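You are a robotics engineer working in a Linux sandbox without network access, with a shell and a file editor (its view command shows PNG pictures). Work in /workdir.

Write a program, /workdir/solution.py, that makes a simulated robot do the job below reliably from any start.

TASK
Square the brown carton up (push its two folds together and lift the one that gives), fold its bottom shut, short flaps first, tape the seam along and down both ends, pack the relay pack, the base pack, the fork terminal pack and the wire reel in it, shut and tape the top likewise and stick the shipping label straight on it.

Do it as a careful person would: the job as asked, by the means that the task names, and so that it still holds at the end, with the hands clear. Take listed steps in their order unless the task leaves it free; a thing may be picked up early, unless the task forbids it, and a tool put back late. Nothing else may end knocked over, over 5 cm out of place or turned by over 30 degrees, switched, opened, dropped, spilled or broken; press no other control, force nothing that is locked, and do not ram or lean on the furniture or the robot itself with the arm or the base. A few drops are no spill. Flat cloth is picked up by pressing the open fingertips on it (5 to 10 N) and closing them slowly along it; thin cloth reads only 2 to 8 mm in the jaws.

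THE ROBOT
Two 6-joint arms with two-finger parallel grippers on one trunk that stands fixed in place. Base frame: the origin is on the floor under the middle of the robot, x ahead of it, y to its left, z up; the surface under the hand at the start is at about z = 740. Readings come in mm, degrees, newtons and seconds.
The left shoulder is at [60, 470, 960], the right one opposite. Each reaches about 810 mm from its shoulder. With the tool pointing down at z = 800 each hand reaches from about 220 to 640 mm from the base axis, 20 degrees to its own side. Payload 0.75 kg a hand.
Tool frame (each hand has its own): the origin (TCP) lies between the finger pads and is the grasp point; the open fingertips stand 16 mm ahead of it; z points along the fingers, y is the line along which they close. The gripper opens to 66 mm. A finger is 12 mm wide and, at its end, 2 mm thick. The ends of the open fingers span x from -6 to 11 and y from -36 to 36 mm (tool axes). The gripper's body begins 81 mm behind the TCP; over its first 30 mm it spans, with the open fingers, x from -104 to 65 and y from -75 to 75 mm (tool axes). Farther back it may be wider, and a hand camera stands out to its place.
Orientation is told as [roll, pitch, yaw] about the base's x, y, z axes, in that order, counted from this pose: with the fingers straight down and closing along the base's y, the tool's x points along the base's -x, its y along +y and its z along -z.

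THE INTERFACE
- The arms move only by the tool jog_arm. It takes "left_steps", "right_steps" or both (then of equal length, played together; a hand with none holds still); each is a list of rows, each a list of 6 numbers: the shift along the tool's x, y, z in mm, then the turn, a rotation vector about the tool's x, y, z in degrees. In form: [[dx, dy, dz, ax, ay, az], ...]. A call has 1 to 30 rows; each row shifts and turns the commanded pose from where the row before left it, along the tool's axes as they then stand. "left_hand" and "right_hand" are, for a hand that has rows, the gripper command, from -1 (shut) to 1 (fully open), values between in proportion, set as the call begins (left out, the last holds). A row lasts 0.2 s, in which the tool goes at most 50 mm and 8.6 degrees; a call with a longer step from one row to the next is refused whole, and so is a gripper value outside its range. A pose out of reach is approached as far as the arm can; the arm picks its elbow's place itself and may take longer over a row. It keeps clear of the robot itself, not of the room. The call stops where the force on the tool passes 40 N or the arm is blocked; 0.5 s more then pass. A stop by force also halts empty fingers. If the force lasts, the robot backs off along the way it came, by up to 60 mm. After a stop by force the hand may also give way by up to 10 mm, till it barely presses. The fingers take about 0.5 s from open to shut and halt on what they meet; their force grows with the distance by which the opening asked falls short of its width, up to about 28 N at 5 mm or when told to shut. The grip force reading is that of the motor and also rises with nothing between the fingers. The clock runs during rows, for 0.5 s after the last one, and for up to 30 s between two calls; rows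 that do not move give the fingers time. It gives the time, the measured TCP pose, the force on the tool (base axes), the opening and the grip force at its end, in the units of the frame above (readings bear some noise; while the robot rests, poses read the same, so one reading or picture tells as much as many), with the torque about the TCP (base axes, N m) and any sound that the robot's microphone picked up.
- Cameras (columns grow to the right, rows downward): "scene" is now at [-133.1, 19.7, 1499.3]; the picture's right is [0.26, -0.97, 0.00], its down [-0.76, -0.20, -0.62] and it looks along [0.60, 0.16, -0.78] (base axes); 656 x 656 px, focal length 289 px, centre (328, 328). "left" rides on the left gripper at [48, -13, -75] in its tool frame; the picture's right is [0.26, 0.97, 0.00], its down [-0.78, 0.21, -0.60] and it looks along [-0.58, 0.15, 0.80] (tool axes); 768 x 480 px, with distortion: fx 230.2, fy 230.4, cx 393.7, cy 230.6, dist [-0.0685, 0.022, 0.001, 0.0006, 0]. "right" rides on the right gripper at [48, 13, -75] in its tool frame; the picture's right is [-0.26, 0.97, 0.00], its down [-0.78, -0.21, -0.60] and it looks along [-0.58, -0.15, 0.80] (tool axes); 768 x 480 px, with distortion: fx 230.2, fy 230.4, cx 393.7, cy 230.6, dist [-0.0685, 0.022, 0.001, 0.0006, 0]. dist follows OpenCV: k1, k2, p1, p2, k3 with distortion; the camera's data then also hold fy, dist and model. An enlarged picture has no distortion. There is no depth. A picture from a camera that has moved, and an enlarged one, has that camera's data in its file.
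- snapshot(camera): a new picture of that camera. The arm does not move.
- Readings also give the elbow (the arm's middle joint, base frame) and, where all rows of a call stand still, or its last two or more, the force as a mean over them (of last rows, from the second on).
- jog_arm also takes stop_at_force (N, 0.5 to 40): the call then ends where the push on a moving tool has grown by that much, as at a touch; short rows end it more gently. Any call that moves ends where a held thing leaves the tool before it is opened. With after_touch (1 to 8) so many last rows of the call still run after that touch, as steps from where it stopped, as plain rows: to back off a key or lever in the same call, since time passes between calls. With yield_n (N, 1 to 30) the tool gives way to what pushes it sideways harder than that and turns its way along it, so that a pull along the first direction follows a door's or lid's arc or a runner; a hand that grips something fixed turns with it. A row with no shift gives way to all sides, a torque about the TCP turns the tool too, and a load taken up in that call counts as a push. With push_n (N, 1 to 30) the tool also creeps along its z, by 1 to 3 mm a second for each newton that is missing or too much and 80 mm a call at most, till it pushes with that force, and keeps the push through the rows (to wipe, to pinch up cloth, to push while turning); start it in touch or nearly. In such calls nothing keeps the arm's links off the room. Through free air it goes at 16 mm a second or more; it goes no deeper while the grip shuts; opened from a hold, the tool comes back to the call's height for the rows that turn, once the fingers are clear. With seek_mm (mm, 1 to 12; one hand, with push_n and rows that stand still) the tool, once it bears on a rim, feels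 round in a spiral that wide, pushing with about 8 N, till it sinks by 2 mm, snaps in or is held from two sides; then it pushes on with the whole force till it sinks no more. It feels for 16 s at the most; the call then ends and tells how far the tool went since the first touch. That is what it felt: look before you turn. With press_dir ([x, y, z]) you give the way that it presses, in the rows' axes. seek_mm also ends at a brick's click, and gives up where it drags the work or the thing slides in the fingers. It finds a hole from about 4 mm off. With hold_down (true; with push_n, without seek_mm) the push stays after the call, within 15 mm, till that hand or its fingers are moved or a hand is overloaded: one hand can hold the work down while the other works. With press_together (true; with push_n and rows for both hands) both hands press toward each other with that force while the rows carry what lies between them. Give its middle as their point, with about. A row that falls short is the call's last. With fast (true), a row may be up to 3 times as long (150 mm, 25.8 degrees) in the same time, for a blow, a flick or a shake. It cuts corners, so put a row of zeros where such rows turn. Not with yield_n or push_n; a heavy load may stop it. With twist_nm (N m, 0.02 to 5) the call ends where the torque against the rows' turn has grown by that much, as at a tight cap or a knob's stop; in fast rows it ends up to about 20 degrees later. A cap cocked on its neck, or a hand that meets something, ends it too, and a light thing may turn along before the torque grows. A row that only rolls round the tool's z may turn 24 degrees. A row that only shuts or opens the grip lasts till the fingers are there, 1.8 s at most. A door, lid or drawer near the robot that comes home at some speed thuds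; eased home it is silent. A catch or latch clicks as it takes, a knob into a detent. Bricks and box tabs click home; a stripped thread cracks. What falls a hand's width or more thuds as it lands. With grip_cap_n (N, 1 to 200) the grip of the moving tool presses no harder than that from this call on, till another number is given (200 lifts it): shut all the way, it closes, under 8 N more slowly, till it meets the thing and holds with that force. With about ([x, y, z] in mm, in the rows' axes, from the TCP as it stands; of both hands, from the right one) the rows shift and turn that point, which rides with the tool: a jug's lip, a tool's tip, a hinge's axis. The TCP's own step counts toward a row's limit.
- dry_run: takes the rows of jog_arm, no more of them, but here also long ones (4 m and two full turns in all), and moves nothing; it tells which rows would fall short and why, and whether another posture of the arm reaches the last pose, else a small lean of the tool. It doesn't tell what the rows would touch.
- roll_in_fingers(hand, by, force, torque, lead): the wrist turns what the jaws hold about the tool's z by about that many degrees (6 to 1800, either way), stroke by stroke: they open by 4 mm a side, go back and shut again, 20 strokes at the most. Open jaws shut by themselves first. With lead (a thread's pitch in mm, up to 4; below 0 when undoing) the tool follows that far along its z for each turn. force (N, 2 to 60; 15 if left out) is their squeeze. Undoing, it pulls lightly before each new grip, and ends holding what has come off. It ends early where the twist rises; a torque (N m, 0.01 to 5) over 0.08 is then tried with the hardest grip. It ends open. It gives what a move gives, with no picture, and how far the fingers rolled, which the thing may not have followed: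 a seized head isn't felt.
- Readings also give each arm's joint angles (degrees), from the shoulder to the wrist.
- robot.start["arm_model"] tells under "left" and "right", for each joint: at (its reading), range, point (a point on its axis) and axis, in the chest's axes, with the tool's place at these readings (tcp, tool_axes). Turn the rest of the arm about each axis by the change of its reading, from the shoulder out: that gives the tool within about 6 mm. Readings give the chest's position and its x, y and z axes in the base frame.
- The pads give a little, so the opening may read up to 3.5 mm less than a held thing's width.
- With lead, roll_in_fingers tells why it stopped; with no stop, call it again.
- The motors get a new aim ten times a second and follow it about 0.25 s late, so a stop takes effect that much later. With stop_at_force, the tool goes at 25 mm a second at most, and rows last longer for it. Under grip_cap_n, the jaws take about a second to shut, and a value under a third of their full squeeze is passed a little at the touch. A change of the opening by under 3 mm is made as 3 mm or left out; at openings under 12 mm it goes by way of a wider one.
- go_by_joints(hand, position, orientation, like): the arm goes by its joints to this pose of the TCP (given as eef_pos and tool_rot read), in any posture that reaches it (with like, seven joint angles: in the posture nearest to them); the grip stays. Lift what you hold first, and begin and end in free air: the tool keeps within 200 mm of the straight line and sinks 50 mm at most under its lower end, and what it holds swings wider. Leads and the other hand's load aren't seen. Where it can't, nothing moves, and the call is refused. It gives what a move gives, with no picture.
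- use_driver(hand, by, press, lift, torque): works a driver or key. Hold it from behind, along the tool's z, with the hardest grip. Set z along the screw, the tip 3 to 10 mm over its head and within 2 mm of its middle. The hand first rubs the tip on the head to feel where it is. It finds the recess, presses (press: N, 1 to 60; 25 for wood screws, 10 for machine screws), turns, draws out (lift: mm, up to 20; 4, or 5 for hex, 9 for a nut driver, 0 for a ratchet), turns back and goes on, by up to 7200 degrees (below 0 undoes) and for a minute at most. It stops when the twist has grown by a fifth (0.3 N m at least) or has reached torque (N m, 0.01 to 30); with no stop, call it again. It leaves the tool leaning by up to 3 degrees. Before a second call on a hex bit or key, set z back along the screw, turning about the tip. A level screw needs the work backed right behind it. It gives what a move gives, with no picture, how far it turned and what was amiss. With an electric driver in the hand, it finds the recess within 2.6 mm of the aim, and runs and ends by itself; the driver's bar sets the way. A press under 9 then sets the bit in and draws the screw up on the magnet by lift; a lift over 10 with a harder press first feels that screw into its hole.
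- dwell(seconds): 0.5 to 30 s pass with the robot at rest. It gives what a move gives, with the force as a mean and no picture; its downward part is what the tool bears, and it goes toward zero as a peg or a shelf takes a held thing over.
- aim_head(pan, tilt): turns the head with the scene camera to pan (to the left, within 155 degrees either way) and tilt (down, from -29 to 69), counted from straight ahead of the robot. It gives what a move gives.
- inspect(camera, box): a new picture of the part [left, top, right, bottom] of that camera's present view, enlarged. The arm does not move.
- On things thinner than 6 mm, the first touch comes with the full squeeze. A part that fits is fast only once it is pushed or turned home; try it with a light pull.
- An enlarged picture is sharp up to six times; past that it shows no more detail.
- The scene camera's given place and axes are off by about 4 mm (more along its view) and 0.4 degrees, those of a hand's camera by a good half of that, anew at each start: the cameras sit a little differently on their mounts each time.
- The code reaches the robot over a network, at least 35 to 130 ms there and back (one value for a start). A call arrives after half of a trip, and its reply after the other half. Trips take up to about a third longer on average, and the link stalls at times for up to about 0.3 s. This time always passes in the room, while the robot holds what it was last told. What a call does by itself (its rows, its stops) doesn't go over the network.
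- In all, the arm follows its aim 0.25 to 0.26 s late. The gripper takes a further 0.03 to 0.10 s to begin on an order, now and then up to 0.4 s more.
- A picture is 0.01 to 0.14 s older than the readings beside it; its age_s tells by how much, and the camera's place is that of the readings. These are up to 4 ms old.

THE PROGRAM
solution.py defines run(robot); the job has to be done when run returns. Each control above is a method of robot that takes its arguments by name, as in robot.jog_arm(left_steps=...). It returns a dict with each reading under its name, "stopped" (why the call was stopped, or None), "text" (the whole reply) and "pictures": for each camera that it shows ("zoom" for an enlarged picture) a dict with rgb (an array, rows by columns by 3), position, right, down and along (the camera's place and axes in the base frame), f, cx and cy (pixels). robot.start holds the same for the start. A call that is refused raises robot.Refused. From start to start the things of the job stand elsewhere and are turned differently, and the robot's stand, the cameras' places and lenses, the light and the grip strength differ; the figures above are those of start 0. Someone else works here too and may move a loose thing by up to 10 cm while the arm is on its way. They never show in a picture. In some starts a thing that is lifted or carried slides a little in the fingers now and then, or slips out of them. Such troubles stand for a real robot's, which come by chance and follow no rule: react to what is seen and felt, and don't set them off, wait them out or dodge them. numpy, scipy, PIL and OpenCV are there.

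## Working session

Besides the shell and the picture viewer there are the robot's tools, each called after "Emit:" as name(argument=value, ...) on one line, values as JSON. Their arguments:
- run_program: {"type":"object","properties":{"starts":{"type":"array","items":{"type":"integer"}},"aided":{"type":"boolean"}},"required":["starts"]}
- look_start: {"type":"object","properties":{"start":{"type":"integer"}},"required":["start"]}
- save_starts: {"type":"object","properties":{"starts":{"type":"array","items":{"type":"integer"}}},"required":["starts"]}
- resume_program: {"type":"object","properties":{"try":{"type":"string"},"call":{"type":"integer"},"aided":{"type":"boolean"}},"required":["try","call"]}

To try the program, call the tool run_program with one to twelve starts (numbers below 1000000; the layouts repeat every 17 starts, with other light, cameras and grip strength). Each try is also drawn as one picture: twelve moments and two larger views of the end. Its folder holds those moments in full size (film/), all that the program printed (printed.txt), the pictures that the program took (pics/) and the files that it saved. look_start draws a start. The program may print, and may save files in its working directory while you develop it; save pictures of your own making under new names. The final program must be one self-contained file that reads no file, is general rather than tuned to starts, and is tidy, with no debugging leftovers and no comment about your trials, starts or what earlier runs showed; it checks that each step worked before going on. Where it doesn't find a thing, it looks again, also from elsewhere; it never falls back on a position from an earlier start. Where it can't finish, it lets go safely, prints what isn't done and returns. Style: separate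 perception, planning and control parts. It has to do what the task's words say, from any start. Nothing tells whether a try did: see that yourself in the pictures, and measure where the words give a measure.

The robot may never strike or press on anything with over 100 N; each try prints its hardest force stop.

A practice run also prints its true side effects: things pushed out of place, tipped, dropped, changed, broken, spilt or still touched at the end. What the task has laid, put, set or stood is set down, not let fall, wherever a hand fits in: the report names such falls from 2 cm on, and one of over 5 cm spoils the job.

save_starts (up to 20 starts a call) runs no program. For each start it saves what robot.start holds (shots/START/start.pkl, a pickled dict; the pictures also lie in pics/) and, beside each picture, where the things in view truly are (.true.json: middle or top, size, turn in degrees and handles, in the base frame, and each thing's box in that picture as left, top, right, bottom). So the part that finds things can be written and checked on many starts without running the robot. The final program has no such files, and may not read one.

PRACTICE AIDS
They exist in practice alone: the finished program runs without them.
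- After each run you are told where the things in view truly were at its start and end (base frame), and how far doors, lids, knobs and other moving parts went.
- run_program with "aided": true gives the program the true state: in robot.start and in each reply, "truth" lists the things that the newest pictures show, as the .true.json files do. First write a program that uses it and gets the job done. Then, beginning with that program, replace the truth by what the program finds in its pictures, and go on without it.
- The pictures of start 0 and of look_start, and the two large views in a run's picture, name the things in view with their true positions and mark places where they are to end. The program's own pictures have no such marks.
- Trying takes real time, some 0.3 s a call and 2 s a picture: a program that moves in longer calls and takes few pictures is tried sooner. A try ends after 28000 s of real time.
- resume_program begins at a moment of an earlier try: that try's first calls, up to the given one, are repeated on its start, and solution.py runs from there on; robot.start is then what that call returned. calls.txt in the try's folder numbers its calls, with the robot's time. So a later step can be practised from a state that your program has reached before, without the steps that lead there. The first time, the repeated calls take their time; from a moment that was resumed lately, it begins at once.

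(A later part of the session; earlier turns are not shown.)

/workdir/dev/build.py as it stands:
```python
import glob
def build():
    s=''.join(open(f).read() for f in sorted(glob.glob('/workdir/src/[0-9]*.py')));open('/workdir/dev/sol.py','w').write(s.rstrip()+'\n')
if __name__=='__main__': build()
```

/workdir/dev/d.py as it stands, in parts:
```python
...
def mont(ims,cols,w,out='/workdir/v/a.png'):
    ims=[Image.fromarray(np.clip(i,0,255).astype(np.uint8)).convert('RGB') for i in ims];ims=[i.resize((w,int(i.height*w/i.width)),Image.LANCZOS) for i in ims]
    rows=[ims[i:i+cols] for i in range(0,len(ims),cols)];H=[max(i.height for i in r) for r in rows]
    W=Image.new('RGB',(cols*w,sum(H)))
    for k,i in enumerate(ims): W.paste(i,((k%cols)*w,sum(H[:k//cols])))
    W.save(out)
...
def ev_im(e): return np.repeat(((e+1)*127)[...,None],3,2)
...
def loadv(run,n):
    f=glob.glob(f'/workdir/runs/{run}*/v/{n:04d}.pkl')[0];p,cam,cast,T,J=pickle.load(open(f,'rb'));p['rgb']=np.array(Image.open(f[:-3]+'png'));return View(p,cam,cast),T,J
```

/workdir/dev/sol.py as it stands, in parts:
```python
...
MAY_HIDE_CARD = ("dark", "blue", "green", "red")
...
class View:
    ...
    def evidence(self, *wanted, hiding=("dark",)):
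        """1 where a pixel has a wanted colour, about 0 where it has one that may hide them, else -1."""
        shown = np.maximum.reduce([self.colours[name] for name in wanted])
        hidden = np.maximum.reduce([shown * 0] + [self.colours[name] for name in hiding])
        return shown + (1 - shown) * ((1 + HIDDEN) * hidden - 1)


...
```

Emit:
run_program(starts=[104,105,107,108,109,110,111,112,115,117,123,118], aided=true)

```text
start 104: the program ran to its end; ended at 1237 s after 530 calls; force stops 0; side effects: none; picture: runs/102_start104/film.png
truly, at the start (base frame, mm): brown carton middle [450.0, -225.0, 742.0], turned -90.0 degrees; relay pack middle [348.0, -65.0, 759.0], turned -176.0 degrees; brown carton inside top [405.0, -225.0, 818.0], turned -90.0 degrees; base pack middle [324.0, 39.0, 757.0], turned 8.0 degrees; fork terminal pack middle [480.0, 166.0, 755.0], turned 121.0 degrees; wire reel middle [430.0, 78.0, 758.0], turned 77.0 degrees; shipping label middle [580.0, 10.0, 815.0], turned -90.0 degrees; brown carton left bottom flap middle [365.0, -190.0, 748.0], turned to 0.0 degrees (shut 90.0, open 0.0); brown carton front bottom flap middle [361.0, -225.0, 742.0], turned to 0.0 degrees (shut 90.0, open 0.0); brown carton left wall middle [450.0, -190.0, 748.0], turned to 2.0 degrees (shut 90.0, open 0.0); brown carton back bottom flap middle [361.0, -375.0, 751.0], turned to 0.0 degrees (shut 90.0, open 0.0); brown carton back wall middle [450.0, -375.0, 751.0], turned to 178.0 degrees (shut 90.0, open 0.0); label feeder middle [606.0, 10.0, 777.0], turned -90.0 degrees; brown carton left top flap middle [535.0, -190.0, 748.0], turned to 0.0 degrees (shut 90.0, open 0.0); brown carton front top flap middle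 [539.0, -225.0, 742.0], turned to 0.0 degrees (shut 90.0, open 0.0); brown carton back top flap middle [539.0, -375.0, 751.0], turned to 0.0 degrees (shut 90.0, open 0.0)
truly, at the end (base frame, mm): brown carton middle [333.0, -132.0, 792.0], turned 158.0 degrees; fork terminal pack middle [368.0, -40.0, 796.0], turned -22.0 degrees; wire reel middle [342.0, -96.0, 800.0], turned -35.0 degrees; shipping label middle [372.0, -36.0, 845.0], turned -111.0 degrees; red tape gun middle [473.0, -621.0, 769.0], turned 10.0 degrees
truly, parts that move: brown carton left bottom flap turns from 90 (shut) to 0 (open) degrees: 0 at the start, 0 to 150 on the way, 89.7 at the end; brown carton front bottom flap turns from 90 (shut) to 0 (open) degrees: 0 at the start, -1.3 to 90.4 on the way, 90 at the end; brown carton left wall turns from 90 (shut) to 0 (open) degrees: 2 at the start, 2 to 135 on the way, 89.7 at the end; brown carton back bottom flap turns from 90 (shut) to 0 (open) degrees: 0 at the start, -1.4 to 90.3 on the way, 90 at the end; brown carton back wall turns from 90 (shut) to 0 (open) degrees: 178 at the start, 45 to 178 on the way, 90.3 at the end; brown carton left top flap turns from 90 (shut) to 0 (open) degrees: 0 at the start, 0 to 138.8 on the way, 90 at the end; brown carton front top flap turns from 90 (shut) to 0 (open) degrees: 0 at the start, -72.6 to 90.3 on the way, 90.3 at the end; brown carton back top flap turns from 90 (shut) to 0 (open) degrees: 0 at the start, -73.1 to 90.3 on the way, 90.3 at the end
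DONE
0:0, 1:79,92,104,116,132, 2:138,144,150, 3:151,177, 4:178, 5:191,211, 6:212,226, 7:227,239, 8:240,294, 9:297, 10:310,330, 11:331,345, 12:347,362, 13:364,378, 14:380,396, 15:398,414, 16:415,428, 17:429,441, 18:442,496, 19:499, 20:519, end 530 1405s

start 105: the program ran to its end; ended at 1546 s after 696 calls; force stops 0; side effects: none; picture: runs/102_start105/film.png
truly, at the start (base frame, mm): brown carton middle [380.0, -163.0, 742.0], turned -78.0 degrees; relay pack middle [371.0, 99.0, 759.0], turned 137.0 degrees; brown carton inside top [336.0, -173.0, 818.0], turned -78.0 degrees; base pack middle [404.0, 235.0, 757.0], turned -19.0 degrees; fork terminal pack middle [476.0, 25.0, 755.0], turned -6.0 degrees; wire reel middle [504.0, 302.0, 758.0], turned -151.0 degrees; shipping label middle [600.0, 140.0, 815.0], turned -70.0 degrees; brown carton left bottom flap middle [289.0, -147.0, 748.0], turned to 0.0 degrees (shut 90.0, open 0.0); brown carton left wall middle [373.0, -129.0, 748.0], turned to 2.0 degrees (shut 90.0, open 0.0); brown carton front bottom flap middle [293.0, -182.0, 742.0], turned to 0.0 degrees (shut 90.0, open 0.0); brown carton left top flap middle [456.0, -111.0, 748.0], turned to 0.0 degrees (shut 90.0, open 0.0); brown carton front top flap middle [467.0, -145.0, 742.0], turned to 0.0 degrees (shut 90.0, open 0.0); brown carton back bottom flap middle [324.0, -328.0, 751.0], turned to 0.0 degrees (shut 90.0, open 0.0); brown carton back wall middle [411.0, -310.0, 751.0], turned to 178.0 degrees (shut 90.0, open 0.0); brown carton back top flap middle [498.0, -292.0, 751.0], turned to 0.0 degrees (shut 90.0, open 0.0); label feeder middle [624.0, 149.0, 777.0], turned -70.0 degrees
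truly, at the end (base frame, mm): brown carton middle [352.0, -126.0, 792.0], turned 159.0 degrees; relay pack middle [351.0, -53.0, 765.0], turned -20.0 degrees; base pack middle [414.0, -74.0, 765.0], turned 159.0 degrees; fork terminal pack middle [390.0, -25.0, 797.0], turned 163.0 degrees; wire reel middle [360.0, -90.0, 800.0], turned 102.0 degrees; shipping label middle [389.0, -26.0, 845.0], turned -111.0 degrees; red tape gun middle [516.0, -509.0, 769.0], turned -7.0 degrees
truly, parts that move: brown carton left bottom flap turns from 90 (shut) to 0 (open) degrees: 0 at the start, 0 to 148.5 on the way, 89.7 at the end; brown carton left wall turns from 90 (shut) to 0 (open) degrees: 2 at the start, 2 to 135 on the way, 89.2 at the end; brown carton front bottom flap turns from 90 (shut) to 0 (open) degrees: 0 at the start, -1.5 to 90.3 on the way, 90 at the end; brown carton left top flap turns from 90 (shut) to 0 (open) degrees: 0 at the start, -0.3 to 138.8 on the way, 90 at the end; brown carton front top flap turns from 90 (shut) to 0 (open) degrees: 0 at the start, -73.4 to 90.3 on the way, 90.2 at the end; brown carton back bottom flap turns from 90 (shut) to 0 (open) degrees: 0 at the start, -1.4 to 90.4 on the way, 90 at the end; brown carton back wall turns from 90 (shut) to 0 (open) degrees: 178 at the start, 45 to 178 on the way, 90.8 at the end; brown carton back top flap turns from 90 (shut) to 0 (open) degrees: 0 at the start, -72.4 to 90.3 on the way, 90.3 at the end
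setback 66 the flat carton is not seen as expected look_over_table:1871 calibrate_on:1888 myreq:57
setback 128 the flat carton is not seen as expected look_over_table:1871 calibrate_on:1888 myreq:57
setback 369 the tape gun in the hand is not seen as expected tape:2086 seen_hold:2122 fit_held_gun:683
setback 393 the tape gun in the hand is not seen as expected tape:2086 seen_hold:2122 fit_held_gun:683
DONE
0:0,66,128, 1:205,216,227,241,255, 2:261,267, 3:268,295, 4:296, 5:309,329, 6:330,343, 7:344,356, 8:357,380,404,458, 9:461, 10:474,494, 11:495,510, 12:512,529, 13:531,545, 14:547,562, 15:564,580, 16:581,595, 17:596,608, 18:609,660, 19:663, 20:685, end 696 1678s

start 107: the program ran to its end; ended at 1301 s after 550 calls; force stops 0; side effects: none; picture: runs/102_start107/film.png
truly, at the start (base frame, mm): brown carton middle [371.0, -149.0, 742.0], turned -62.0 degrees; relay pack middle [320.0, 43.0, 759.0], turned -92.0 degrees; brown carton inside top [331.0, -170.0, 818.0], turned -62.0 degrees; base pack middle [367.0, 136.0, 757.0], turned 168.0 degrees; fork terminal pack middle [442.0, 239.0, 755.0], turned 129.0 degrees; wire reel middle [551.0, 165.0, 758.0], turned -110.0 degrees; shipping label middle [545.0, 12.0, 815.0], turned -111.0 degrees; brown carton left wall middle [355.0, -118.0, 748.0], turned to 2.0 degrees (shut 90.0, open 0.0); brown carton left bottom flap middle [279.0, -158.0, 748.0], turned to 0.0 degrees (shut 90.0, open 0.0); brown carton front bottom flap middle [292.0, -190.0, 742.0], turned to 0.0 degrees (shut 90.0, open 0.0); brown carton left top flap middle [430.0, -79.0, 748.0], turned to 0.0 degrees (shut 90.0, open 0.0); brown carton front top flap middle [450.0, -108.0, 742.0], turned to 0.0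 degrees (shut 90.0, open 0.0); brown carton back wall middle [440.0, -282.0, 751.0], turned to 178.0 degrees (shut 90.0, open 0.0); brown carton back bottom flap middle [361.0, -323.0, 751.0], turned to 0.0 degrees (shut 90.0, open 0.0); brown carton back top flap middle [519.0, -241.0, 751.0], turned to 0.0 degrees (shut 90.0, open 0.0); label feeder middle [569.0, 3.0, 777.0], turned -111.0 degrees
truly, at the end (base frame, mm): brown carton middle [301.0, -131.0, 792.0], turned 159.0 degrees; base pack middle [372.0, -76.0, 764.0], turned -20.0 degrees; fork terminal pack middle [346.0, -31.0, 797.0], turned -22.0 degrees; wire reel middle [319.0, -92.0, 801.0], turned 139.0 degrees; shipping label middle [343.0, -30.0, 845.0], turned -111.0 degrees; red tape gun middle [403.0, -618.0, 769.0], turned 7.0 degrees
truly, parts that move: brown carton left wall turns from 90 (shut) to 0 (open) degrees: 2 at the start, 2 to 135 on the way, 90.5 at the end; brown carton left bottom flap turns from 90 (shut) to 0 (open) degrees: 0 at the start, 0 to 147.2 on the way, 89.7 at the end; brown carton front bottom flap turns from 90 (shut) to 0 (open) degrees: 0 at the start, -1 to 90.3 on the way, 89.9 at the end; brown carton left top flap turns from 90 (shut) to 0 (open) degrees: 0 at the start, -1.5 to 138.9 on the way, 90 at the end; brown carton front top flap turns from 90 (shut) to 0 (open) degrees: 0 at the start, -73.5 to 90.3 on the way, 90.2 at the end; brown carton back wall turns from 90 (shut) to 0 (open) degrees: 178 at the start, 45 to 178 on the way, 89.5 at the end; brown carton back bottom flap turns from 90 (shut) to 0 (open) degrees: 0 at the start, -1 to 89.9 on the way, 89.9 at the end; brown carton back top flap turns from 90 (shut) to 0 (open) degrees: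 0 at the start, -70.6 to 90.3 on the way, 90.3 at the end
DONE
0:0, 1:81,93,108,121,132, 2:138,145,151, 3:152,177, 4:178, 5:191,212, 6:213,227, 7:228,240, 8:241,306, 9:309, 10:325,345, 11:346,362, 12:364,381, 13:383,396, 14:398,413, 15:415,431, 16:432,446, 17:447,459, 18:460,517, 19:520, 20:539, end 550 1497s

start 108: the program ran to its end; ended at 361 s after 222 calls; force stops 0; side effects: none; picture: runs/102_start108/film.png
truly, at the start (base frame, mm): relay pack middle [360.0, 25.0, 759.0], turned 49.0 degrees; brown carton inside top [458.0, -202.0, 818.0], turned -120.0 degrees; base pack middle [394.0, 216.0, 757.0], turned 76.0 degrees; fork terminal pack middle [479.0, 27.0, 755.0], turned 42.0 degrees; wire reel middle [345.0, -131.0, 758.0], turned 85.0 degrees; shipping label middle [596.0, 54.0, 815.0], turned -84.0 degrees; brown carton back bottom flap middle [345.0, -311.0, 751.0], turned to 0.0 degrees (shut 90.0, open 0.0); brown carton right bottom flap middle [331.0, -343.0, 744.0], turned to -0.0 degrees (shut 90.0, open 0.0); brown carton front bottom flap middle [420.0, -180.0, 742.0], turned to 0.0 degrees (shut 90.0, open 0.0); brown carton back wall middle [422.0, -355.0, 751.0], turned to 178.0 degrees (shut 90.0, open 0.0); brown carton left bottom flap middle [440.0, -152.0, 748.0], turned to 0.0 degrees (shut 90.0, open 0.0); brown carton left wall middle [514.0, -194.0, 748.0], turned to 2.0 degrees (shut 90.0, open 0.0); brown carton back top flap middle [500.0, -399.0, 751.0], turned to 0.0 degrees (shut 90.0, open 0.0); brown carton front top flap middle [574.0, -268.0, 742.0], turned to 0.0 degrees (shut 90.0, open 0.0); brown carton left top flap middle [588.0, -236.0, 748.0], turned to 0.0 degrees (shut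 90.0, open 0.0); label feeder middle [622.0, 56.0, 777.0], turned -84.0 degrees
truly, at the end (base frame, mm): brown carton middle [497.0, -224.0, 742.0], turned -120.0 degrees; relay pack middle [510.0, 316.0, 759.0], turned 89.0 degrees; brown carton inside top [458.0, -202.0, 818.0], turned -120.0 degrees; base pack middle [328.0, 315.0, 757.0], turned 89.0 degrees; fork terminal pack middle [418.0, 311.0, 755.0], turned 89.0 degrees; wire reel middle [345.0, -131.0, 758.0], turned 85.0 degrees; shipping label middle [596.0, 54.0, 815.0], turned -84.0 degrees; brown carton front bottom flap middle [420.0, -180.0, 742.0], turned to 0.0 degrees (shut 90.0, open 0.0); brown carton left bottom flap middle [440.0, -152.0, 748.0], turned to 0.0 degrees (shut 90.0, open 0.0); brown carton back bottom flap middle [345.0, -311.0, 751.0], turned to 0.0 degrees (shut 90.0, open 0.0); brown carton left wall middle [514.0, -194.0, 748.0], turned to 2.0 degrees (shut 90.0, open 0.0); brown carton right bottom flap middle [331.0, -343.0, 744.0], turned to -0.0 degrees (shut 90.0, open 0.0); brown carton back wall middle [422.0, -355.0, 751.0], turned to 178.0 degrees (shut 90.0, open 0.0); brown carton left top flap middle [588.0, -236.0, 748.0], turned to 0.0 degrees (shut 90.0, open 0.0); brown carton front top flap middle [574.0, -268.0, 742.0], turned to 0.0 degrees (shut 90.0, open 0.0); brown carton back top flap middle [500.0, -399.0, 751.0], turned to 0.0 degrees (shut 90.0, open 0.0)
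truly, parts that move: brown carton back bottom flap turns from 90 (shut) to 0 (open) degrees: 0 at the start, 0 to 0 on the way, 0 at the end; brown carton right bottom flap turns from 90 (shut) to 0 (open) degrees: -0 at the start, -0 to -0 on the way, -0 at the end; brown carton front bottom flap turns from 90 (shut) to 0 (open) degrees: 0 at the start, 0 to 0 on the way, 0 at the end; brown carton back wall turns from 90 (shut) to 0 (open) degrees: 178 at the start, 178 to 178 on the way, 178 at the end; brown carton left bottom flap turns from 90 (shut) to 0 (open) degrees: 0 at the start, 0 to 0 on the way, 0 at the end; brown carton left wall turns from 90 (shut) to 0 (open) degrees: 2 at the start, 2 to 2 on the way, 2 at the end; brown carton back top flap turns from 90 (shut) to 0 (open) degrees: 0 at the start, 0 to 0 on the way, 0 at the end; brown carton front top flap turns from 90 (shut) to 0 (open) degrees: 0 at the start, 0 to 0 on the way, 0 at the end
setback 132 nothing yellow is in view make_room:1921 take_item:1904 find_item:1894
setback 151 nothing yellow is in view make_room:1921 take_item:1904 find_item:1894
setback 169 the reel is not seen as expected make_room:1921 take_item:1904 find_item:1894
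setback 188 the reel is not seen as expected make_room:1921 take_item:1904 find_item:1894
setback 204 the reel is not seen as expected make_room:1921 take_item:1904 find_item:1894
setback 222 the reel is not seen as expected make_room:1921 take_item:1904 find_item:1894
GAVE UP making room for the carton 
0:0, 1:81,92,105,117,136,155,173,192,208, end 222 417s

start 109: the program ran to its end; ended at 1281 s after 543 calls; force stops 0; side effects: none; picture: runs/102_start109/film.png
truly, at the start (base frame, mm): brown carton middle [325.0, -124.0, 742.0], turned -88.0 degrees; relay pack middle [383.0, 140.0, 759.0], turned 131.0 degrees; brown carton inside top [280.0, -126.0, 818.0], turned -88.0 degrees; base pack middle [336.0, 267.0, 757.0], turned 167.0 degrees; fork terminal pack middle [437.0, 27.0, 755.0], turned 140.0 degrees; wire reel middle [543.0, 228.0, 758.0], turned 165.0 degrees; shipping label middle [563.0, 89.0, 815.0], turned -82.0 degrees; label feeder middle [588.0, 92.0, 777.0], turned -82.0 degrees; brown carton left wall middle [324.0, -89.0, 748.0], turned to 2.0 degrees (shut 90.0, open 0.0); brown carton back wall middle [331.0, -274.0, 751.0], turned to 178.0 degrees (shut 90.0, open 0.0); brown carton left bottom flap middle [239.0, -92.0, 748.0], turned to 0.0 degrees (shut 90.0, open 0.0); brown carton front bottom flap middle [236.0, -128.0, 742.0], turned to 0.0 degrees (shut 90.0, open 0.0); brown carton back bottom flap middle [242.0, -277.0, 751.0], turned to 0.0 degrees (shut 90.0, open 0.0); brown carton left top flap middle [408.0, -86.0, 748.0], turned to 0.0 degrees (shut 90.0, open 0.0); brown carton front top flap middle [414.0, -121.0, 742.0], turned to 0.0 degrees (shut 90.0, open 0.0); brown carton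 back top flap middle [419.0, -271.0, 751.0], turned to 0.0 degrees (shut 90.0, open 0.0)
truly, at the end (base frame, mm): brown carton middle [302.0, -121.0, 792.0], turned 158.0 degrees; relay pack middle [303.0, -46.0, 765.0], turned -21.0 degrees; base pack middle [371.0, -70.0, 764.0], turned -22.0 degrees; fork terminal pack middle [346.0, -25.0, 797.0], turned -22.0 degrees; wire reel middle [317.0, -86.0, 800.0], turned 54.0 degrees; shipping label middle [345.0, -21.0, 845.0], turned -111.0 degrees; red tape gun middle [431.0, -507.0, 769.0], turned -8.0 degrees
truly, parts that move: brown carton left wall turns from 90 (shut) to 0 (open) degrees: 2 at the start, 2 to 135 on the way, 89.6 at the end; brown carton back wall turns from 90 (shut) to 0 (open) degrees: 178 at the start, 45 to 178 on the way, 90.4 at the end; brown carton left bottom flap turns from 90 (shut) to 0 (open) degrees: 0 at the start, 0 to 145.8 on the way, 89.7 at the end; brown carton front bottom flap turns from 90 (shut) to 0 (open) degrees: 0 at the start, -0.2 to 90.3 on the way, 90 at the end; brown carton back bottom flap turns from 90 (shut) to 0 (open) degrees: 0 at the start, -0.3 to 90 on the way, 90 at the end; brown carton left top flap turns from 90 (shut) to 0 (open) degrees: 0 at the start, -1.3 to 138.8 on the way, 89.9 at the end; brown carton front top flap turns from 90 (shut) to 0 (open) degrees: 0 at the start, -72.6 to 90.3 on the way, 90.2 at the end; brown carton back top flap turns from 90 (shut) to 0 (open) degrees: 0 at the start, -73.6 to 90 on the way, 90 at the end
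setback 344 the base pack is not between the fingers pack:2215 take_item:1907 take:1690
DONE
0:0, 1:81,93,105,117,128, 2:134,141, 3:142,167, 4:168, 5:181,201, 6:202,215, 7:216,228, 8:229,283, 9:286, 10:299,319, 11:320,334, 12:336,348,363, 13:365,379, 14:387,404, 15:406,422, 16:423,437, 17:438,450, 18:451,508, 19:511, 20:532, end 543 1492s

start 110: the program ran to its end; ended at 1298 s after 565 calls; force stops 0; side effects: none; picture: runs/102_start110/film.png
truly, at the start (base frame, mm): brown carton middle [481.0, -288.0, 742.0], turned -61.0 degrees; relay pack middle [367.0, -64.0, 759.0], turned -46.0 degrees; brown carton inside top [442.0, -309.0, 818.0], turned -61.0 degrees; base pack middle [334.0, 59.0, 757.0], turned 152.0 degrees; fork terminal pack middle [491.0, -82.0, 755.0], turned -110.0 degrees; wire reel middle [426.0, 81.0, 758.0], turned -173.0 degrees; shipping label middle [606.0, -61.0, 815.0], turned -92.0 degrees; brown carton left bottom flap middle [390.0, -298.0, 748.0], turned to 0.0 degrees (shut 90.0, open 0.0); brown carton front bottom flap middle [403.0, -331.0, 742.0], turned to 0.0 degrees (shut 90.0, open 0.0); brown carton left wall middle [464.0, -257.0, 748.0], turned to 2.0 degrees (shut 90.0, open 0.0); brown carton back bottom flap middle [475.0, -462.0, 751.0], turned to 0.0 degrees (shut 90.0, open 0.0); brown carton left top flap middle [539.0, -216.0, 748.0], turned to 0.0 degrees (shut 90.0, open 0.0); brown carton back wall middle [553.0, -419.0, 751.0], turned to 178.0 degrees (shut 90.0, open 0.0); brown carton front top flap middle [559.0, -245.0, 742.0], turned to 0.0 degrees (shut 90.0, open 0.0); brown carton back top flap middle [631.0, -376.0, 751.0], turned to -0.0 degrees (shut 90.0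, open 0.0); red tape gun middle [510.0, -655.0, 769.0], turned 13.0 degrees
truly, at the end (base frame, mm): brown carton middle [390.0, -171.0, 866.0], turned -20.0 degrees; relay pack middle [502.0, 234.0, 759.0], turned -90.0 degrees; brown carton inside top [417.0, -99.0, 911.0], turned -20.0 degrees; base pack middle [400.0, 229.0, 757.0], turned 90.0 degrees; fork terminal pack middle [593.0, 230.0, 755.0], turned 90.0 degrees; wire reel middle [313.0, 230.0, 758.0], turned -173.0 degrees; shipping label middle [606.0, -61.0, 815.0], turned -92.0 degrees; brown carton front bottom flap middle [404.0, -135.0, 917.0], turned to 90.3 degrees (shut 90.0, open 0.0); red tape gun middle [463.0, -744.0, 769.0], turned 27.0 degrees
truly, parts that move: brown carton left bottom flap turns from 90 (shut) to 0 (open) degrees: 0 at the start, 0 to 144.6 on the way, 90 at the end; brown carton front bottom flap turns from 90 (shut) to 0 (open) degrees: 0 at the start, -1.4 to 90.3 on the way, 90.3 at the end; brown carton left wall turns from 90 (shut) to 0 (open) degrees: 2 at the start, 2 to 135 on the way, 90.2 at the end; brown carton back bottom flap turns from 90 (shut) to 0 (open) degrees: 0 at the start, -1.5 to 89.2 on the way, 89.2 at the end; brown carton left top flap turns from 90 (shut) to 0 (open) degrees: 0 at the start, -0.9 to 0 on the way, -0.3 at the end; brown carton back wall turns from 90 (shut) to 0 (open) degrees: 178 at the start, 45 to 178 on the way, 89.8 at the end; brown carton front top flap turns from 90 (shut) to 0 (open) degrees: 0 at the start, -2.1 to 6.5 on the way, -0.8 at the end; brown carton back top flap turns from 90 (shut) to 0 (open) degrees: -0 at the start, -0.4 to 18.6 on the way, 8.1 at the end
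setback 114 something slipped from the fingers make_room:1922 move:1636 follow:1608
setback 275 something slipped from the fingers tape:2085 take_gun:2110 move:1636
setback 316 the carton is not seen as expected tape:2087 hold_flaps_shut:2136 carton:1797
GAVE UP taping the bottom the carton is not seen as expected
0:0, 1:79,93,105,118,130,143,157, 2:163,169,175, 3:176,202, 4:203, 5:216,237, 6:238,251, 7:252,264, 8:265,279,332,396,452,508, end 565 1489s

start 111: the program ran to its end; ended at 320 s after 190 calls; force stops 0; side effects: none; picture: runs/102_start111/film.png
truly, at the start (base frame, mm): brown carton middle [319.0, -131.0, 742.0], turned -85.0 degrees; relay pack middle [319.0, 125.0, 759.0], turned 112.0 degrees; brown carton inside top [275.0, -135.0, 818.0], turned -85.0 degrees; base pack middle [349.0, 268.0, 757.0], turned -25.0 degrees; fork terminal pack middle [437.0, 69.0, 755.0], turned -109.0 degrees; wire reel middle [583.0, -3.0, 758.0], turned -156.0 degrees; shipping label middle [556.0, 141.0, 815.0], turned -88.0 degrees; label feeder middle [582.0, 142.0, 777.0], turned -88.0 degrees; brown carton back wall middle [333.0, -280.0, 751.0], turned to 178.0 degrees (shut 90.0, open 0.0); brown carton back top flap middle [422.0, -271.0, 751.0], turned to 0.0 degrees (shut 90.0, open 0.0); brown carton back bottom flap middle [245.0, -288.0, 751.0], turned to 0.0 degrees (shut 90.0, open 0.0); brown carton front top flap middle [407.0, -122.0, 742.0], turned to 0.0 degrees (shut 90.0, open 0.0); brown carton left wall middle [316.0, -96.0, 748.0], turned to 2.0 degrees (shut 90.0, open 0.0); brown carton left top flap middle [400.0, -88.0, 748.0], turned to 0.0 degrees (shut 90.0, open 0.0); brown carton front bottom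 flap middle [231.0, -139.0, 742.0], turned to 0.0 degrees (shut 90.0, open 0.0); brown carton left bottom flap middle [231.0, -104.0, 748.0], turned to 0.0 degrees (shut 90.0, open 0.0)
truly, at the end (base frame, mm): brown carton middle [319.0, -131.0, 742.0], turned -85.0 degrees; relay pack middle [319.0, 125.0, 759.0], turned 112.0 degrees; brown carton inside top [275.0, -135.0, 818.0], turned -85.0 degrees; base pack middle [349.0, 268.0, 757.0], turned -25.0 degrees; fork terminal pack middle [437.0, 69.0, 755.0], turned -109.0 degrees; wire reel middle [583.0, -3.0, 758.0], turned -156.0 degrees; shipping label middle [556.0, 141.0, 815.0], turned -88.0 degrees; red tape gun middle [434.0, -562.0, 769.0], turned 26.0 degrees; brown carton right wall middle [336.0, -315.0, 744.0], turned to 2.0 degrees (shut 90.0, open 0.0); brown carton right bottom flap middle [252.0, -323.0, 744.0], turned to -0.0 degrees (shut 90.0, open 0.0); brown carton back wall middle [333.0, -280.0, 751.0], turned to 178.0 degrees (shut 90.0, open 0.0); brown carton back bottom flap middle [245.0, -288.0, 751.0], turned to 0.0 degrees (shut 90.0, open 0.0); brown carton back top flap middle [422.0, -271.0, 751.0], turned to 0.0 degrees (shut 90.0, open 0.0)
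truly, parts that move: brown carton back wall turns from 90 (shut) to 0 (open) degrees: 178 at the start, 178 to 178 on the way, 178 at the end; brown carton back top flap turns from 90 (shut) to 0 (open) degrees: 0 at the start, 0 to 0 on the way, 0 at the end; brown carton back bottom flap turns from 90 (shut) to 0 (open) degrees: 0 at the start, 0 to 0 on the way, 0 at the end; brown carton front top flap turns from 90 (shut) to 0 (open) degrees: 0 at the start, 0 to 0 on the way, 0 at the end; brown carton left wall turns from 90 (shut) to 0 (open) degrees: 2 at the start, 2 to 2 on the way, 2 at the end; brown carton left top flap turns from 90 (shut) to 0 (open) degrees: 0 at the start, 0 to 0 on the way, 0 at the end; brown carton front bottom flap turns from 90 (shut) to 0 (open) degrees: 0 at the start, 0 to 0 on the way, 0 at the end; brown carton left bottom flap turns from 90 (shut) to 0 (open) degrees: 0 at the start, 0 to 0 on the way, 0 at the end
setback 66 the flat carton is not seen as expected look_over_table:1871 calibrate_on:1888 myreq:57
setback 128 the flat carton is not seen as expected look_over_table:1871 calibrate_on:1888 myreq:57
setback 190 the flat carton is not seen as expected look_over_table:1871 calibrate_on:1888 myreq:57
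GAVE UP looking over the table the flat carton is not seen as expected
0:0,66,128, end 190 306s

start 112: the program ran to its end; ended at 1265 s after 532 calls; force stops 0; side effects: none; picture: runs/102_start112/film.png
truly, at the start (base frame, mm): brown carton middle [475.0, -16.0, 742.0], turned -96.0 degrees; relay pack middle [403.0, 147.0, 759.0], turned -83.0 degrees; brown carton inside top [430.0, -11.0, 818.0], turned -96.0 degrees; base pack middle [348.0, 294.0, 757.0], turned -166.0 degrees; fork terminal pack middle [436.0, 254.0, 755.0], turned -13.0 degrees; wire reel middle [490.0, 353.0, 758.0], turned 61.0 degrees; shipping label middle [575.0, 216.0, 815.0], turned -96.0 degrees; brown carton front bottom flap middle [386.0, -6.0, 742.0], turned to 0.0 degrees (shut 90.0, open 0.0); brown carton left bottom flap middle [394.0, 28.0, 748.0], turned to 0.0 degrees (shut 90.0, open 0.0); brown carton back bottom flap middle [371.0, -156.0, 751.0], turned to 0.0 degrees (shut 90.0, open 0.0); brown carton left wall middle [479.0, 19.0, 748.0], turned to 2.0 degrees (shut 90.0, open 0.0); brown carton back wall middle [459.0, -165.0, 751.0], turned to 178.0 degrees (shut 90.0, open 0.0); label feeder middle [601.0, 214.0, 777.0], turned -96.0 degrees; brown carton left top flap middle [563.0, 10.0, 748.0], turned to 0.0 degrees (shut 90.0, open 0.0); brown carton front top flap middle [563.0, -25.0, 742.0], turned to 0.0 degrees (shut 90.0, open 0.0); brown carton back top flap middle [547.0, -174.0, 751.0], turned to 0.0 degrees (shut 90.0, open 0.0)
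truly, at the end (base frame, mm): brown carton middle [347.0, -121.0, 792.0], turned 158.0 degrees; relay pack middle [350.0, -48.0, 765.0], turned 161.0 degrees; base pack middle [415.0, -77.0, 764.0], turned 160.0 degrees; fork terminal pack middle [392.0, -28.0, 797.0], turned 158.0 degrees; wire reel middle [362.0, -90.0, 801.0], turned -50.0 degrees; shipping label middle [391.0, -24.0, 845.0], turned -112.0 degrees; red tape gun middle [461.0, -427.0, 769.0], turned 4.0 degrees
truly, parts that move: brown carton front bottom flap turns from 90 (shut) to 0 (open) degrees: 0 at the start, -1.3 to 90.3 on the way, 90 at the end; brown carton left bottom flap turns from 90 (shut) to 0 (open) degrees: 0 at the start, 0 to 147.9 on the way, 89.7 at the end; brown carton back bottom flap turns from 90 (shut) to 0 (open) degrees: 0 at the start, -1.3 to 90 on the way, 90 at the end; brown carton left wall turns from 90 (shut) to 0 (open) degrees: 2 at the start, 2 to 135 on the way, 90.5 at the end; brown carton back wall turns from 90 (shut) to 0 (open) degrees: 178 at the start, 45 to 178 on the way, 89.5 at the end; brown carton left top flap turns from 90 (shut) to 0 (open) degrees: 0 at the start, -1.5 to 139 on the way, 89.9 at the end; brown carton front top flap turns from 90 (shut) to 0 (open) degrees: 0 at the start, -73.5 to 90.3 on the way, 90.2 at the end; brown carton back top flap turns from 90 (shut) to 0 (open) degrees: 0 at the start, -73 to 89.8 on the way, 89.8 at the end
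setback 237 the tape gun in the hand is not seen as expected tape:2086 seen_hold:2122 fit_held_gun:683
DONE
0:0, 1:81,93,105,118, 2:124,130, 3:131,160, 4:161, 5:175,195, 6:196,210, 7:211,223, 8:224,248,298, 9:301, 10:313,333, 11:334,350, 12:352,367, 13:369,385, 14:387,402, 15:404,420, 16:421,434, 17:435,447, 18:448,501, 19:504, 20:521, end 532 1496s

start 115: the program ran to its end; ended at 1297 s after 561 calls; force stops 0; side effects: none; picture: runs/102_start115/film.png
truly, at the start (base frame, mm): relay pack middle [451.0, 211.0, 759.0], turned 49.0 degrees; brown carton inside top [405.0, -175.0, 818.0], turned -90.0 degrees; base pack middle [374.0, 5.0, 757.0], turned 25.0 degrees; fork terminal pack middle [553.0, 175.0, 755.0], turned 1.0 degrees; wire reel middle [481.0, 38.0, 758.0], turned 31.0 degrees; shipping label middle [580.0, 60.0, 815.0], turned -90.0 degrees; brown carton front bottom flap middle [361.0, -175.0, 742.0], turned to 0.0 degrees (shut 90.0, open 0.0); brown carton back bottom flap middle [361.0, -325.0, 751.0], turned to 0.0 degrees (shut 90.0, open 0.0); brown carton left bottom flap middle [365.0, -140.0, 748.0], turned to 0.0 degrees (shut 90.0, open 0.0); brown carton back wall middle [450.0, -325.0, 751.0], turned to 178.0 degrees (shut 90.0, open 0.0); brown carton left wall middle [450.0, -140.0, 748.0], turned to 2.0 degrees (shut 90.0, open 0.0); brown carton left top flap middle [535.0, -140.0, 748.0], turned to 0.0 degrees (shut 90.0, open 0.0); brown carton front top flap middle [539.0, -175.0, 742.0], turned to 0.0 degrees (shut 90.0, open 0.0); brown carton back top flap middle [539.0, -325.0, 751.0], turned to 0.0 degrees (shut 90.0, open 0.0)
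truly, at the end (base frame, mm): brown carton middle [339.0, -122.0, 792.0], turned 158.0 degrees; relay pack middle [343.0, -47.0, 765.0], turned -21.0 degrees; base pack middle [410.0, -72.0, 764.0], turned -22.0 degrees; fork terminal pack middle [386.0, -23.0, 797.0], turned -23.0 degrees; wire reel middle [356.0, -86.0, 801.0], turned -83.0 degrees; shipping label middle [380.0, -24.0, 845.0], turned -112.0 degrees; red tape gun middle [481.0, -573.0, 769.0], turned 10.0 degrees
truly, parts that move: brown carton front bottom flap turns from 90 (shut) to 0 (open) degrees: 0 at the start, -1.4 to 90.3 on the way, 90 at the end; brown carton back bottom flap turns from 90 (shut) to 0 (open) degrees: 0 at the start, -1.4 to 90.2 on the way, 90 at the end; brown carton left bottom flap turns from 90 (shut) to 0 (open) degrees: 0 at the start, 0 to 145.8 on the way, 89.7 at the end; brown carton back wall turns from 90 (shut) to 0 (open) degrees: 178 at the start, 45 to 178 on the way, 90.1 at the end; brown carton left wall turns from 90 (shut) to 0 (open) degrees: 2 at the start, 2 to 135 on the way, 89.9 at the end; brown carton left top flap turns from 90 (shut) to 0 (open) degrees: 0 at the start, -1.3 to 138.8 on the way, 90 at the end; brown carton front top flap turns from 90 (shut) to 0 (open) degrees: 0 at the start, -72.9 to 90.3 on the way, 90.2 at the end; brown carton back top flap turns from 90 (shut) to 0 (open) degrees: 0 at the start, -72.5 to 90.3 on the way, 90.3 at the end
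setback 102 the fork terminal pack is not between the fingers make_room:1921 take_item:1907 take:1690
DONE
0:0, 1:81,93,106,119,133,148, 2:154,160,166, 3:167,196, 4:197, 5:211,232, 6:233,246, 7:247,259, 8:260,315, 9:318, 10:331,351, 11:352,367, 12:369,393, 13:395,412, 14:414,427, 15:429,445, 16:446,459, 17:460,472, 18:473,528, 19:531, 20:550, end 561 1468s

start 117: the program ran to its end; ended at 1264 s after 553 calls; force stops 0; side effects: none; picture: runs/102_start117/film.png
truly, at the start (base frame, mm): brown carton middle [400.0, -175.0, 742.0], turned -90.0 degrees; relay pack middle [312.0, 54.0, 759.0], turned 12.0 degrees; brown carton inside top [355.0, -175.0, 818.0], turned -90.0 degrees; base pack middle [346.0, 180.0, 757.0], turned -156.0 degrees; fork terminal pack middle [425.0, 30.0, 755.0], turned -93.0 degrees; wire reel middle [434.0, 217.0, 758.0], turned -106.0 degrees; shipping label middle [530.0, 60.0, 815.0], turned -90.0 degrees; brown carton back wall middle [400.0, -325.0, 751.0], turned to 178.0 degrees (shut 90.0, open 0.0); brown carton back top flap middle [489.0, -325.0, 751.0], turned to 0.0 degrees (shut 90.0, open 0.0); brown carton front top flap middle [489.0, -175.0, 742.0], turned to 0.0 degrees (shut 90.0, open 0.0); brown carton back bottom flap middle [311.0, -325.0, 751.0], turned to 0.0 degrees (shut 90.0, open 0.0); brown carton left wall middle [400.0, -140.0, 748.0], turned to 2.0 degrees (shut 90.0, open 0.0); brown carton left top flap middle [485.0, -140.0, 748.0], turned to 0.0 degrees (shut 90.0, open 0.0); brown carton front bottom flap middle [311.0, -175.0, 742.0], turned to 0.0 degrees (shut 90.0, open 0.0); brown carton left bottom flap middle [315.0, -140.0, 748.0], turned to 0.0 degrees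 (shut 90.0, open 0.0); label feeder middle [556.0, 60.0, 777.0], turned -90.0 degrees
truly, at the end (base frame, mm): brown carton middle [296.0, -125.0, 792.0], turned 158.0 degrees; base pack middle [366.0, -74.0, 765.0], turned 158.0 degrees; fork terminal pack middle [338.0, -32.0, 797.0], turned 157.0 degrees; wire reel middle [310.0, -87.0, 800.0], turned 143.0 degrees; shipping label middle [336.0, -28.0, 845.0], turned -113.0 degrees; red tape gun middle [419.0, -572.0, 769.0], turned 9.0 degrees
truly, parts that move: brown carton back wall turns from 90 (shut) to 0 (open) degrees: 178 at the start, 45 to 178 on the way, 89.7 at the end; brown carton back top flap turns from 90 (shut) to 0 (open) degrees: 0 at the start, -71.5 to 89.9 on the way, 89.9 at the end; brown carton front top flap turns from 90 (shut) to 0 (open) degrees: 0 at the start, -71 to 90.3 on the way, 90.2 at the end; brown carton back bottom flap turns from 90 (shut) to 0 (open) degrees: 0 at the start, -0.1 to 90 on the way, 90 at the end; brown carton left wall turns from 90 (shut) to 0 (open) degrees: 2 at the start, 2 to 135 on the way, 90.3 at the end; brown carton left top flap turns from 90 (shut) to 0 (open) degrees: 0 at the start, -1 to 138.9 on the way, 89.9 at the end; brown carton front bottom flap turns from 90 (shut) to 0 (open) degrees: 0 at the start, -0.5 to 90.3 on the way, 90 at the end; brown carton left bottom flap turns from 90 (shut) to 0 (open) degrees: 0 at the start, 0 to 148.3 on the way, 89.7 at the end
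setback 379 the fork terminal pack was moved pack:2215 take_item:1905
DONE
0:0, 1:81,96,108,119,130, 2:136,142,148, 3:149,174, 4:175, 5:188,209, 6:210,224, 7:225,237, 8:238,293, 9:296, 10:310,330, 11:331,346, 12:348,362, 13:364,383,398, 14:400,417, 15:419,435, 16:436,450, 17:451,463, 18:464,521, 19:524, 20:542, end 553 1491s

start 123: the program ran to its end; ended at 1266 s after 563 calls; force stops 0; side effects: none; picture: runs/102_start123/film.png
truly, at the start (base frame, mm): brown carton middle [414.0, -238.0, 742.0], turned -99.0 degrees; relay pack middle [636.0, -118.0, 759.0], turned 175.0 degrees; brown carton inside top [370.0, -230.0, 818.0], turned -99.0 degrees; base pack middle [348.0, 24.0, 757.0], turned -43.0 degrees; fork terminal pack middle [461.0, -66.0, 755.0], turned -109.0 degrees; wire reel middle [461.0, 164.0, 758.0], turned -27.0 degrees; shipping label middle [587.0, 10.0, 815.0], turned -91.0 degrees; brown carton back wall middle [389.0, -386.0, 751.0], turned to 178.0 degrees (shut 90.0, open 0.0); brown carton back top flap middle [477.0, -400.0, 751.0], turned to 0.0 degrees (shut 90.0, open 0.0); brown carton left wall middle [419.0, -203.0, 748.0], turned to 2.0 degrees (shut 90.0, open 0.0); brown carton front top flap middle [501.0, -252.0, 742.0], turned to 0.0 degrees (shut 90.0, open 0.0); brown carton left top flap middle [503.0, -217.0, 748.0], turned to 0.0 degrees (shut 90.0, open 0.0); brown carton back bottom flap middle [301.0, -371.0, 751.0], turned to 0.0 degrees (shut 90.0, open 0.0); brown carton front bottom flap middle [326.0, -223.0, 742.0], turned to 0.0 degrees (shut 90.0, open 0.0); brown carton left bottom flap middle [336.0, -189.0, 748.0], turned to 0.0 degrees (shut 90.0, open 0.0); label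 feeder middle [613.0, 10.0, 777.0], turned -91.0 degrees
truly, at the end (base frame, mm): brown carton middle [313.0, -11.0, 866.0], turned -13.0 degrees; relay pack middle [584.0, 275.0, 759.0], turned 89.0 degrees; brown carton inside top [330.0, 64.0, 911.0], turned -13.0 degrees; base pack middle [403.0, 274.0, 757.0], turned -90.0 degrees; fork terminal pack middle [493.0, 278.0, 755.0], turned -91.0 degrees; wire reel middle [318.0, 276.0, 758.0], turned -28.0 degrees; shipping label middle [587.0, 10.0, 815.0], turned -91.0 degrees; brown carton back bottom flap middle [332.0, 103.0, 917.0], turned to 90.0 degrees (shut 90.0, open 0.0); red tape gun middle [537.0, -670.0, 769.0], turned -5.0 degrees
truly, parts that move: brown carton back wall turns from 90 (shut) to 0 (open) degrees: 178 at the start, 45 to 178 on the way, 87.6 at the end; brown carton back top flap turns from 90 (shut) to 0 (open) degrees: 0 at the start, -1.3 to 18.7 on the way, 7.3 at the end; brown carton left wall turns from 90 (shut) to 0 (open) degrees: 2 at the start, 2 to 135 on the way, 92.4 at the end; brown carton front top flap turns from 90 (shut) to 0 (open) degrees: 0 at the start, -3.4 to 5.8 on the way, -0.5 at the end; brown carton left top flap turns from 90 (shut) to 0 (open) degrees: 0 at the start, -2.1 to 1.3 on the way, 1.2 at the end; brown carton back bottom flap turns from 90 (shut) to 0 (open) degrees: 0 at the start, -1.4 to 90.3 on the way, 90 at the end; brown carton front bottom flap turns from 90 (shut) to 0 (open) degrees: 0 at the start, -1.3 to 90.3 on the way, 90.3 at the end; brown carton left bottom flap turns from 90 (shut) to 0 (open) degrees: 0 at the start, 0 to 143.6 on the way, 90 at the end
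setback 168 the relay pack is not between the fingers make_room:1921 take_item:1907 take:1690
setback 302 something slipped from the fingers tape:2085 take_gun:2108 move:1636
setback 335 the long flaps are not held down tape:2087 hold_flaps_shut:2141
setback 381 the long flaps are not held down tape:2087 hold_flaps_shut:2141
setback 434 a hand did not get along its way tape:2088 run_tape:2160 roll:2176
GAVE UP taping the bottom a hand did not get along its way
0:0, 1:79,90,103,117,132,146,159,172,184, 2:190,196,202, 3:203,229, 4:230, 5:243,263, 6:264,278, 7:279,291, 8:292,306,351,397,451,509, end 563 1537s

start 118: the program ran to its end; ended at 1480 s after 655 calls; force stops 0; side effects: none; picture: runs/102_start118/film.png
truly, at the start (base frame, mm): brown carton middle [352.0, -179.0, 742.0], turned -93.0 degrees; relay pack middle [304.0, 82.0, 759.0], turned -95.0 degrees; brown carton inside top [308.0, -177.0, 818.0], turned -93.0 degrees; base pack middle [403.0, 233.0, 757.0], turned 103.0 degrees; fork terminal pack middle [414.0, 15.0, 755.0], turned 156.0 degrees; wire reel middle [525.0, 138.0, 758.0], turned -33.0 degrees; shipping label middle [514.0, 19.0, 815.0], turned -89.0 degrees; label feeder middle [540.0, 19.0, 777.0], turned -89.0 degrees; brown carton left wall middle [354.0, -144.0, 748.0], turned to 2.0 degrees (shut 90.0, open 0.0); brown carton left top flap middle [439.0, -149.0, 748.0], turned to 0.0 degrees (shut 90.0, open 0.0); brown carton back wall middle [345.0, -329.0, 751.0], turned to 178.0 degrees (shut 90.0, open 0.0); brown carton front top flap middle [441.0, -184.0, 742.0], turned to 0.0 degrees (shut 90.0, open 0.0); brown carton left bottom flap middle [269.0, -140.0, 748.0], turned to 0.0 degrees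 (shut 90.0, open 0.0); brown carton front bottom flap middle [264.0, -175.0, 742.0], turned to 0.0 degrees (shut 90.0, open 0.0); brown carton back top flap middle [433.0, -334.0, 751.0], turned to 0.0 degrees (shut 90.0, open 0.0); brown carton back bottom flap middle [256.0, -325.0, 751.0], turned to 0.0 degrees (shut 90.0, open 0.0)
truly, at the end (base frame, mm): brown carton middle [297.0, -148.0, 792.0], turned 158.0 degrees; base pack middle [361.0, -102.0, 766.0], turned -22.0 degrees; wire reel middle [327.0, -110.0, 805.0], turned 159.0 degrees; shipping label middle [337.0, -49.0, 845.0], turned -110.0 degrees; red tape gun middle [411.0, -538.0, 769.0], turned 17.0 degrees
truly, parts that move: brown carton left wall turns from 90 (shut) to 0 (open) degrees: 2 at the start, 2 to 135 on the way, 90.1 at the end; brown carton left top flap turns from 90 (shut) to 0 (open) degrees: 0 at the start, -0.2 to 138.8 on the way, 89.9 at the end; brown carton back wall turns from 90 (shut) to 0 (open) degrees: 178 at the start, 45 to 178 on the way, 89.9 at the end; brown carton front top flap turns from 90 (shut) to 0 (open) degrees: 0 at the start, -72.8 to 90.3 on the way, 90.2 at the end; brown carton left bottom flap turns from 90 (shut) to 0 (open) degrees: 0 at the start, 0 to 145.6 on the way, 89.7 at the end; brown carton front bottom flap turns from 90 (shut) to 0 (open) degrees: 0 at the start, 0 to 90.3 on the way, 90 at the end; brown carton back top flap turns from 90 (shut) to 0 (open) degrees: 0 at the start, -71.5 to 89.7 on the way, 89.7 at the end; brown carton back bottom flap turns from 90 (shut) to 0 (open) degrees: 0 at the start, -0.2 to 90.3 on the way, 90 at the end
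setback 66 the flat carton is not seen as expected look_over_table:1871 calibrate_on:1888 myreq:57
setback 442 something slipped from the fingers pack:2216 move:1636 follow:1608
setback 472 nothing red is in view pack:2209 is_packed:2200 find_item:1894
DONE
0:0,66, 1:143,155,167,179,191,206, 2:212,218,224, 3:225,251, 4:252, 5:266,286, 6:287,301, 7:302,314, 8:315,380, 9:383, 10:396,416, 11:417,432, 12:434,446,459, 13:461,476,490, 14:492,509, 15:519,535, 16:536,550, 17:551,563, 18:564,619, 19:622, 20:644, end 655 1697s
```

```bash
cd /workdir
for r in runs/102_*; do echo $r $(grep "fit flat" $r/log.txt | sed 's/.*\]//'); done; for r in runs/101_*; do echo -n $(grep "fit flat" $r/log.txt | sed 's/.*\]//') "|"; done; grep "fit flat" runs/102_start111/log.txt runs/102_start105/log.txt | cut -c30-; cd dev; cat > t1.py <<'E'
from d import *
ims=[]
ns=sorted(int(f[-8:-4]) for f in glob.glob('/workdir/runs/102_start111/v/*.png'));ns=[n for n in ns if 12<=n<=66]
for n in ns[:15]:
    v,T,J=loadv('102_start111',n);e=v.evidence('card',hiding=MAY_HIDE_CARD);ims+=[cv2.resize(np.hstack([v.rgb,ev_im(e).astype(np.uint8)]),(400,150))]
mont(ims,3,400)
E
python3 t1.py
```

```text
runs/102_start104 0.84 0.99
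runs/102_start105 0.75 0.88 0.75 0.88 0.75 0.88
runs/102_start107 0.89 0.98
runs/102_start108 0.90 0.98
runs/102_start109 0.70 0.89
runs/102_start110 0.92 0.98
runs/102_start111 0.71 0.88 0.71 0.87 0.70 0.87
runs/102_start112 0.91 0.99
runs/102_start115 0.94 1.00
runs/102_start117 0.95 0.99
runs/102_start118 0.74 0.88 0.74 0.89
runs/102_start123 0.83 0.93
0.83 0.99 |0.93 0.99 |0.91 0.98 |0.90 1.00 |0.89 0.99 |0.79 0.97 |0.92 0.98 |0.87 0.99 |fit flat carton [ 0.9  0.  -0.2 -1.7 -1.2  1.4 -2.3  0.  -0.7  3.6  3.3 -1.5] 0.71 0.88
fit flat carton [ 0.9  0.1 -0.1 -1.6 -1.2  1.3 -2.3 -0.2 -0.6  3.6  3.4 -1.5] 0.71 0.87
fit flat carton [ 0.8 -0.1  0.1 -1.6 -1.2  1.2 -2.3 -0.2 -0.7  3.6  3.3 -1.6] 0.70 0.87
fit flat carton [-0.2 -0.2  0.4 -0.1  0.1  2.8 -1.7 -0.7  0.5  4.   0.2 -0.7] 0.75 0.88
fit flat carton [-0.1 -0.3  0.5 -0.1  0.1  2.9 -1.6 -0.6  0.4  4.1  0.3 -0.5] 0.75 0.88
fit flat carton [-0.1 -0.3  0.5 -0.1  0.1  2.7 -1.6 -0.5  0.5  4.   0.2 -0.3] 0.75 0.88
```

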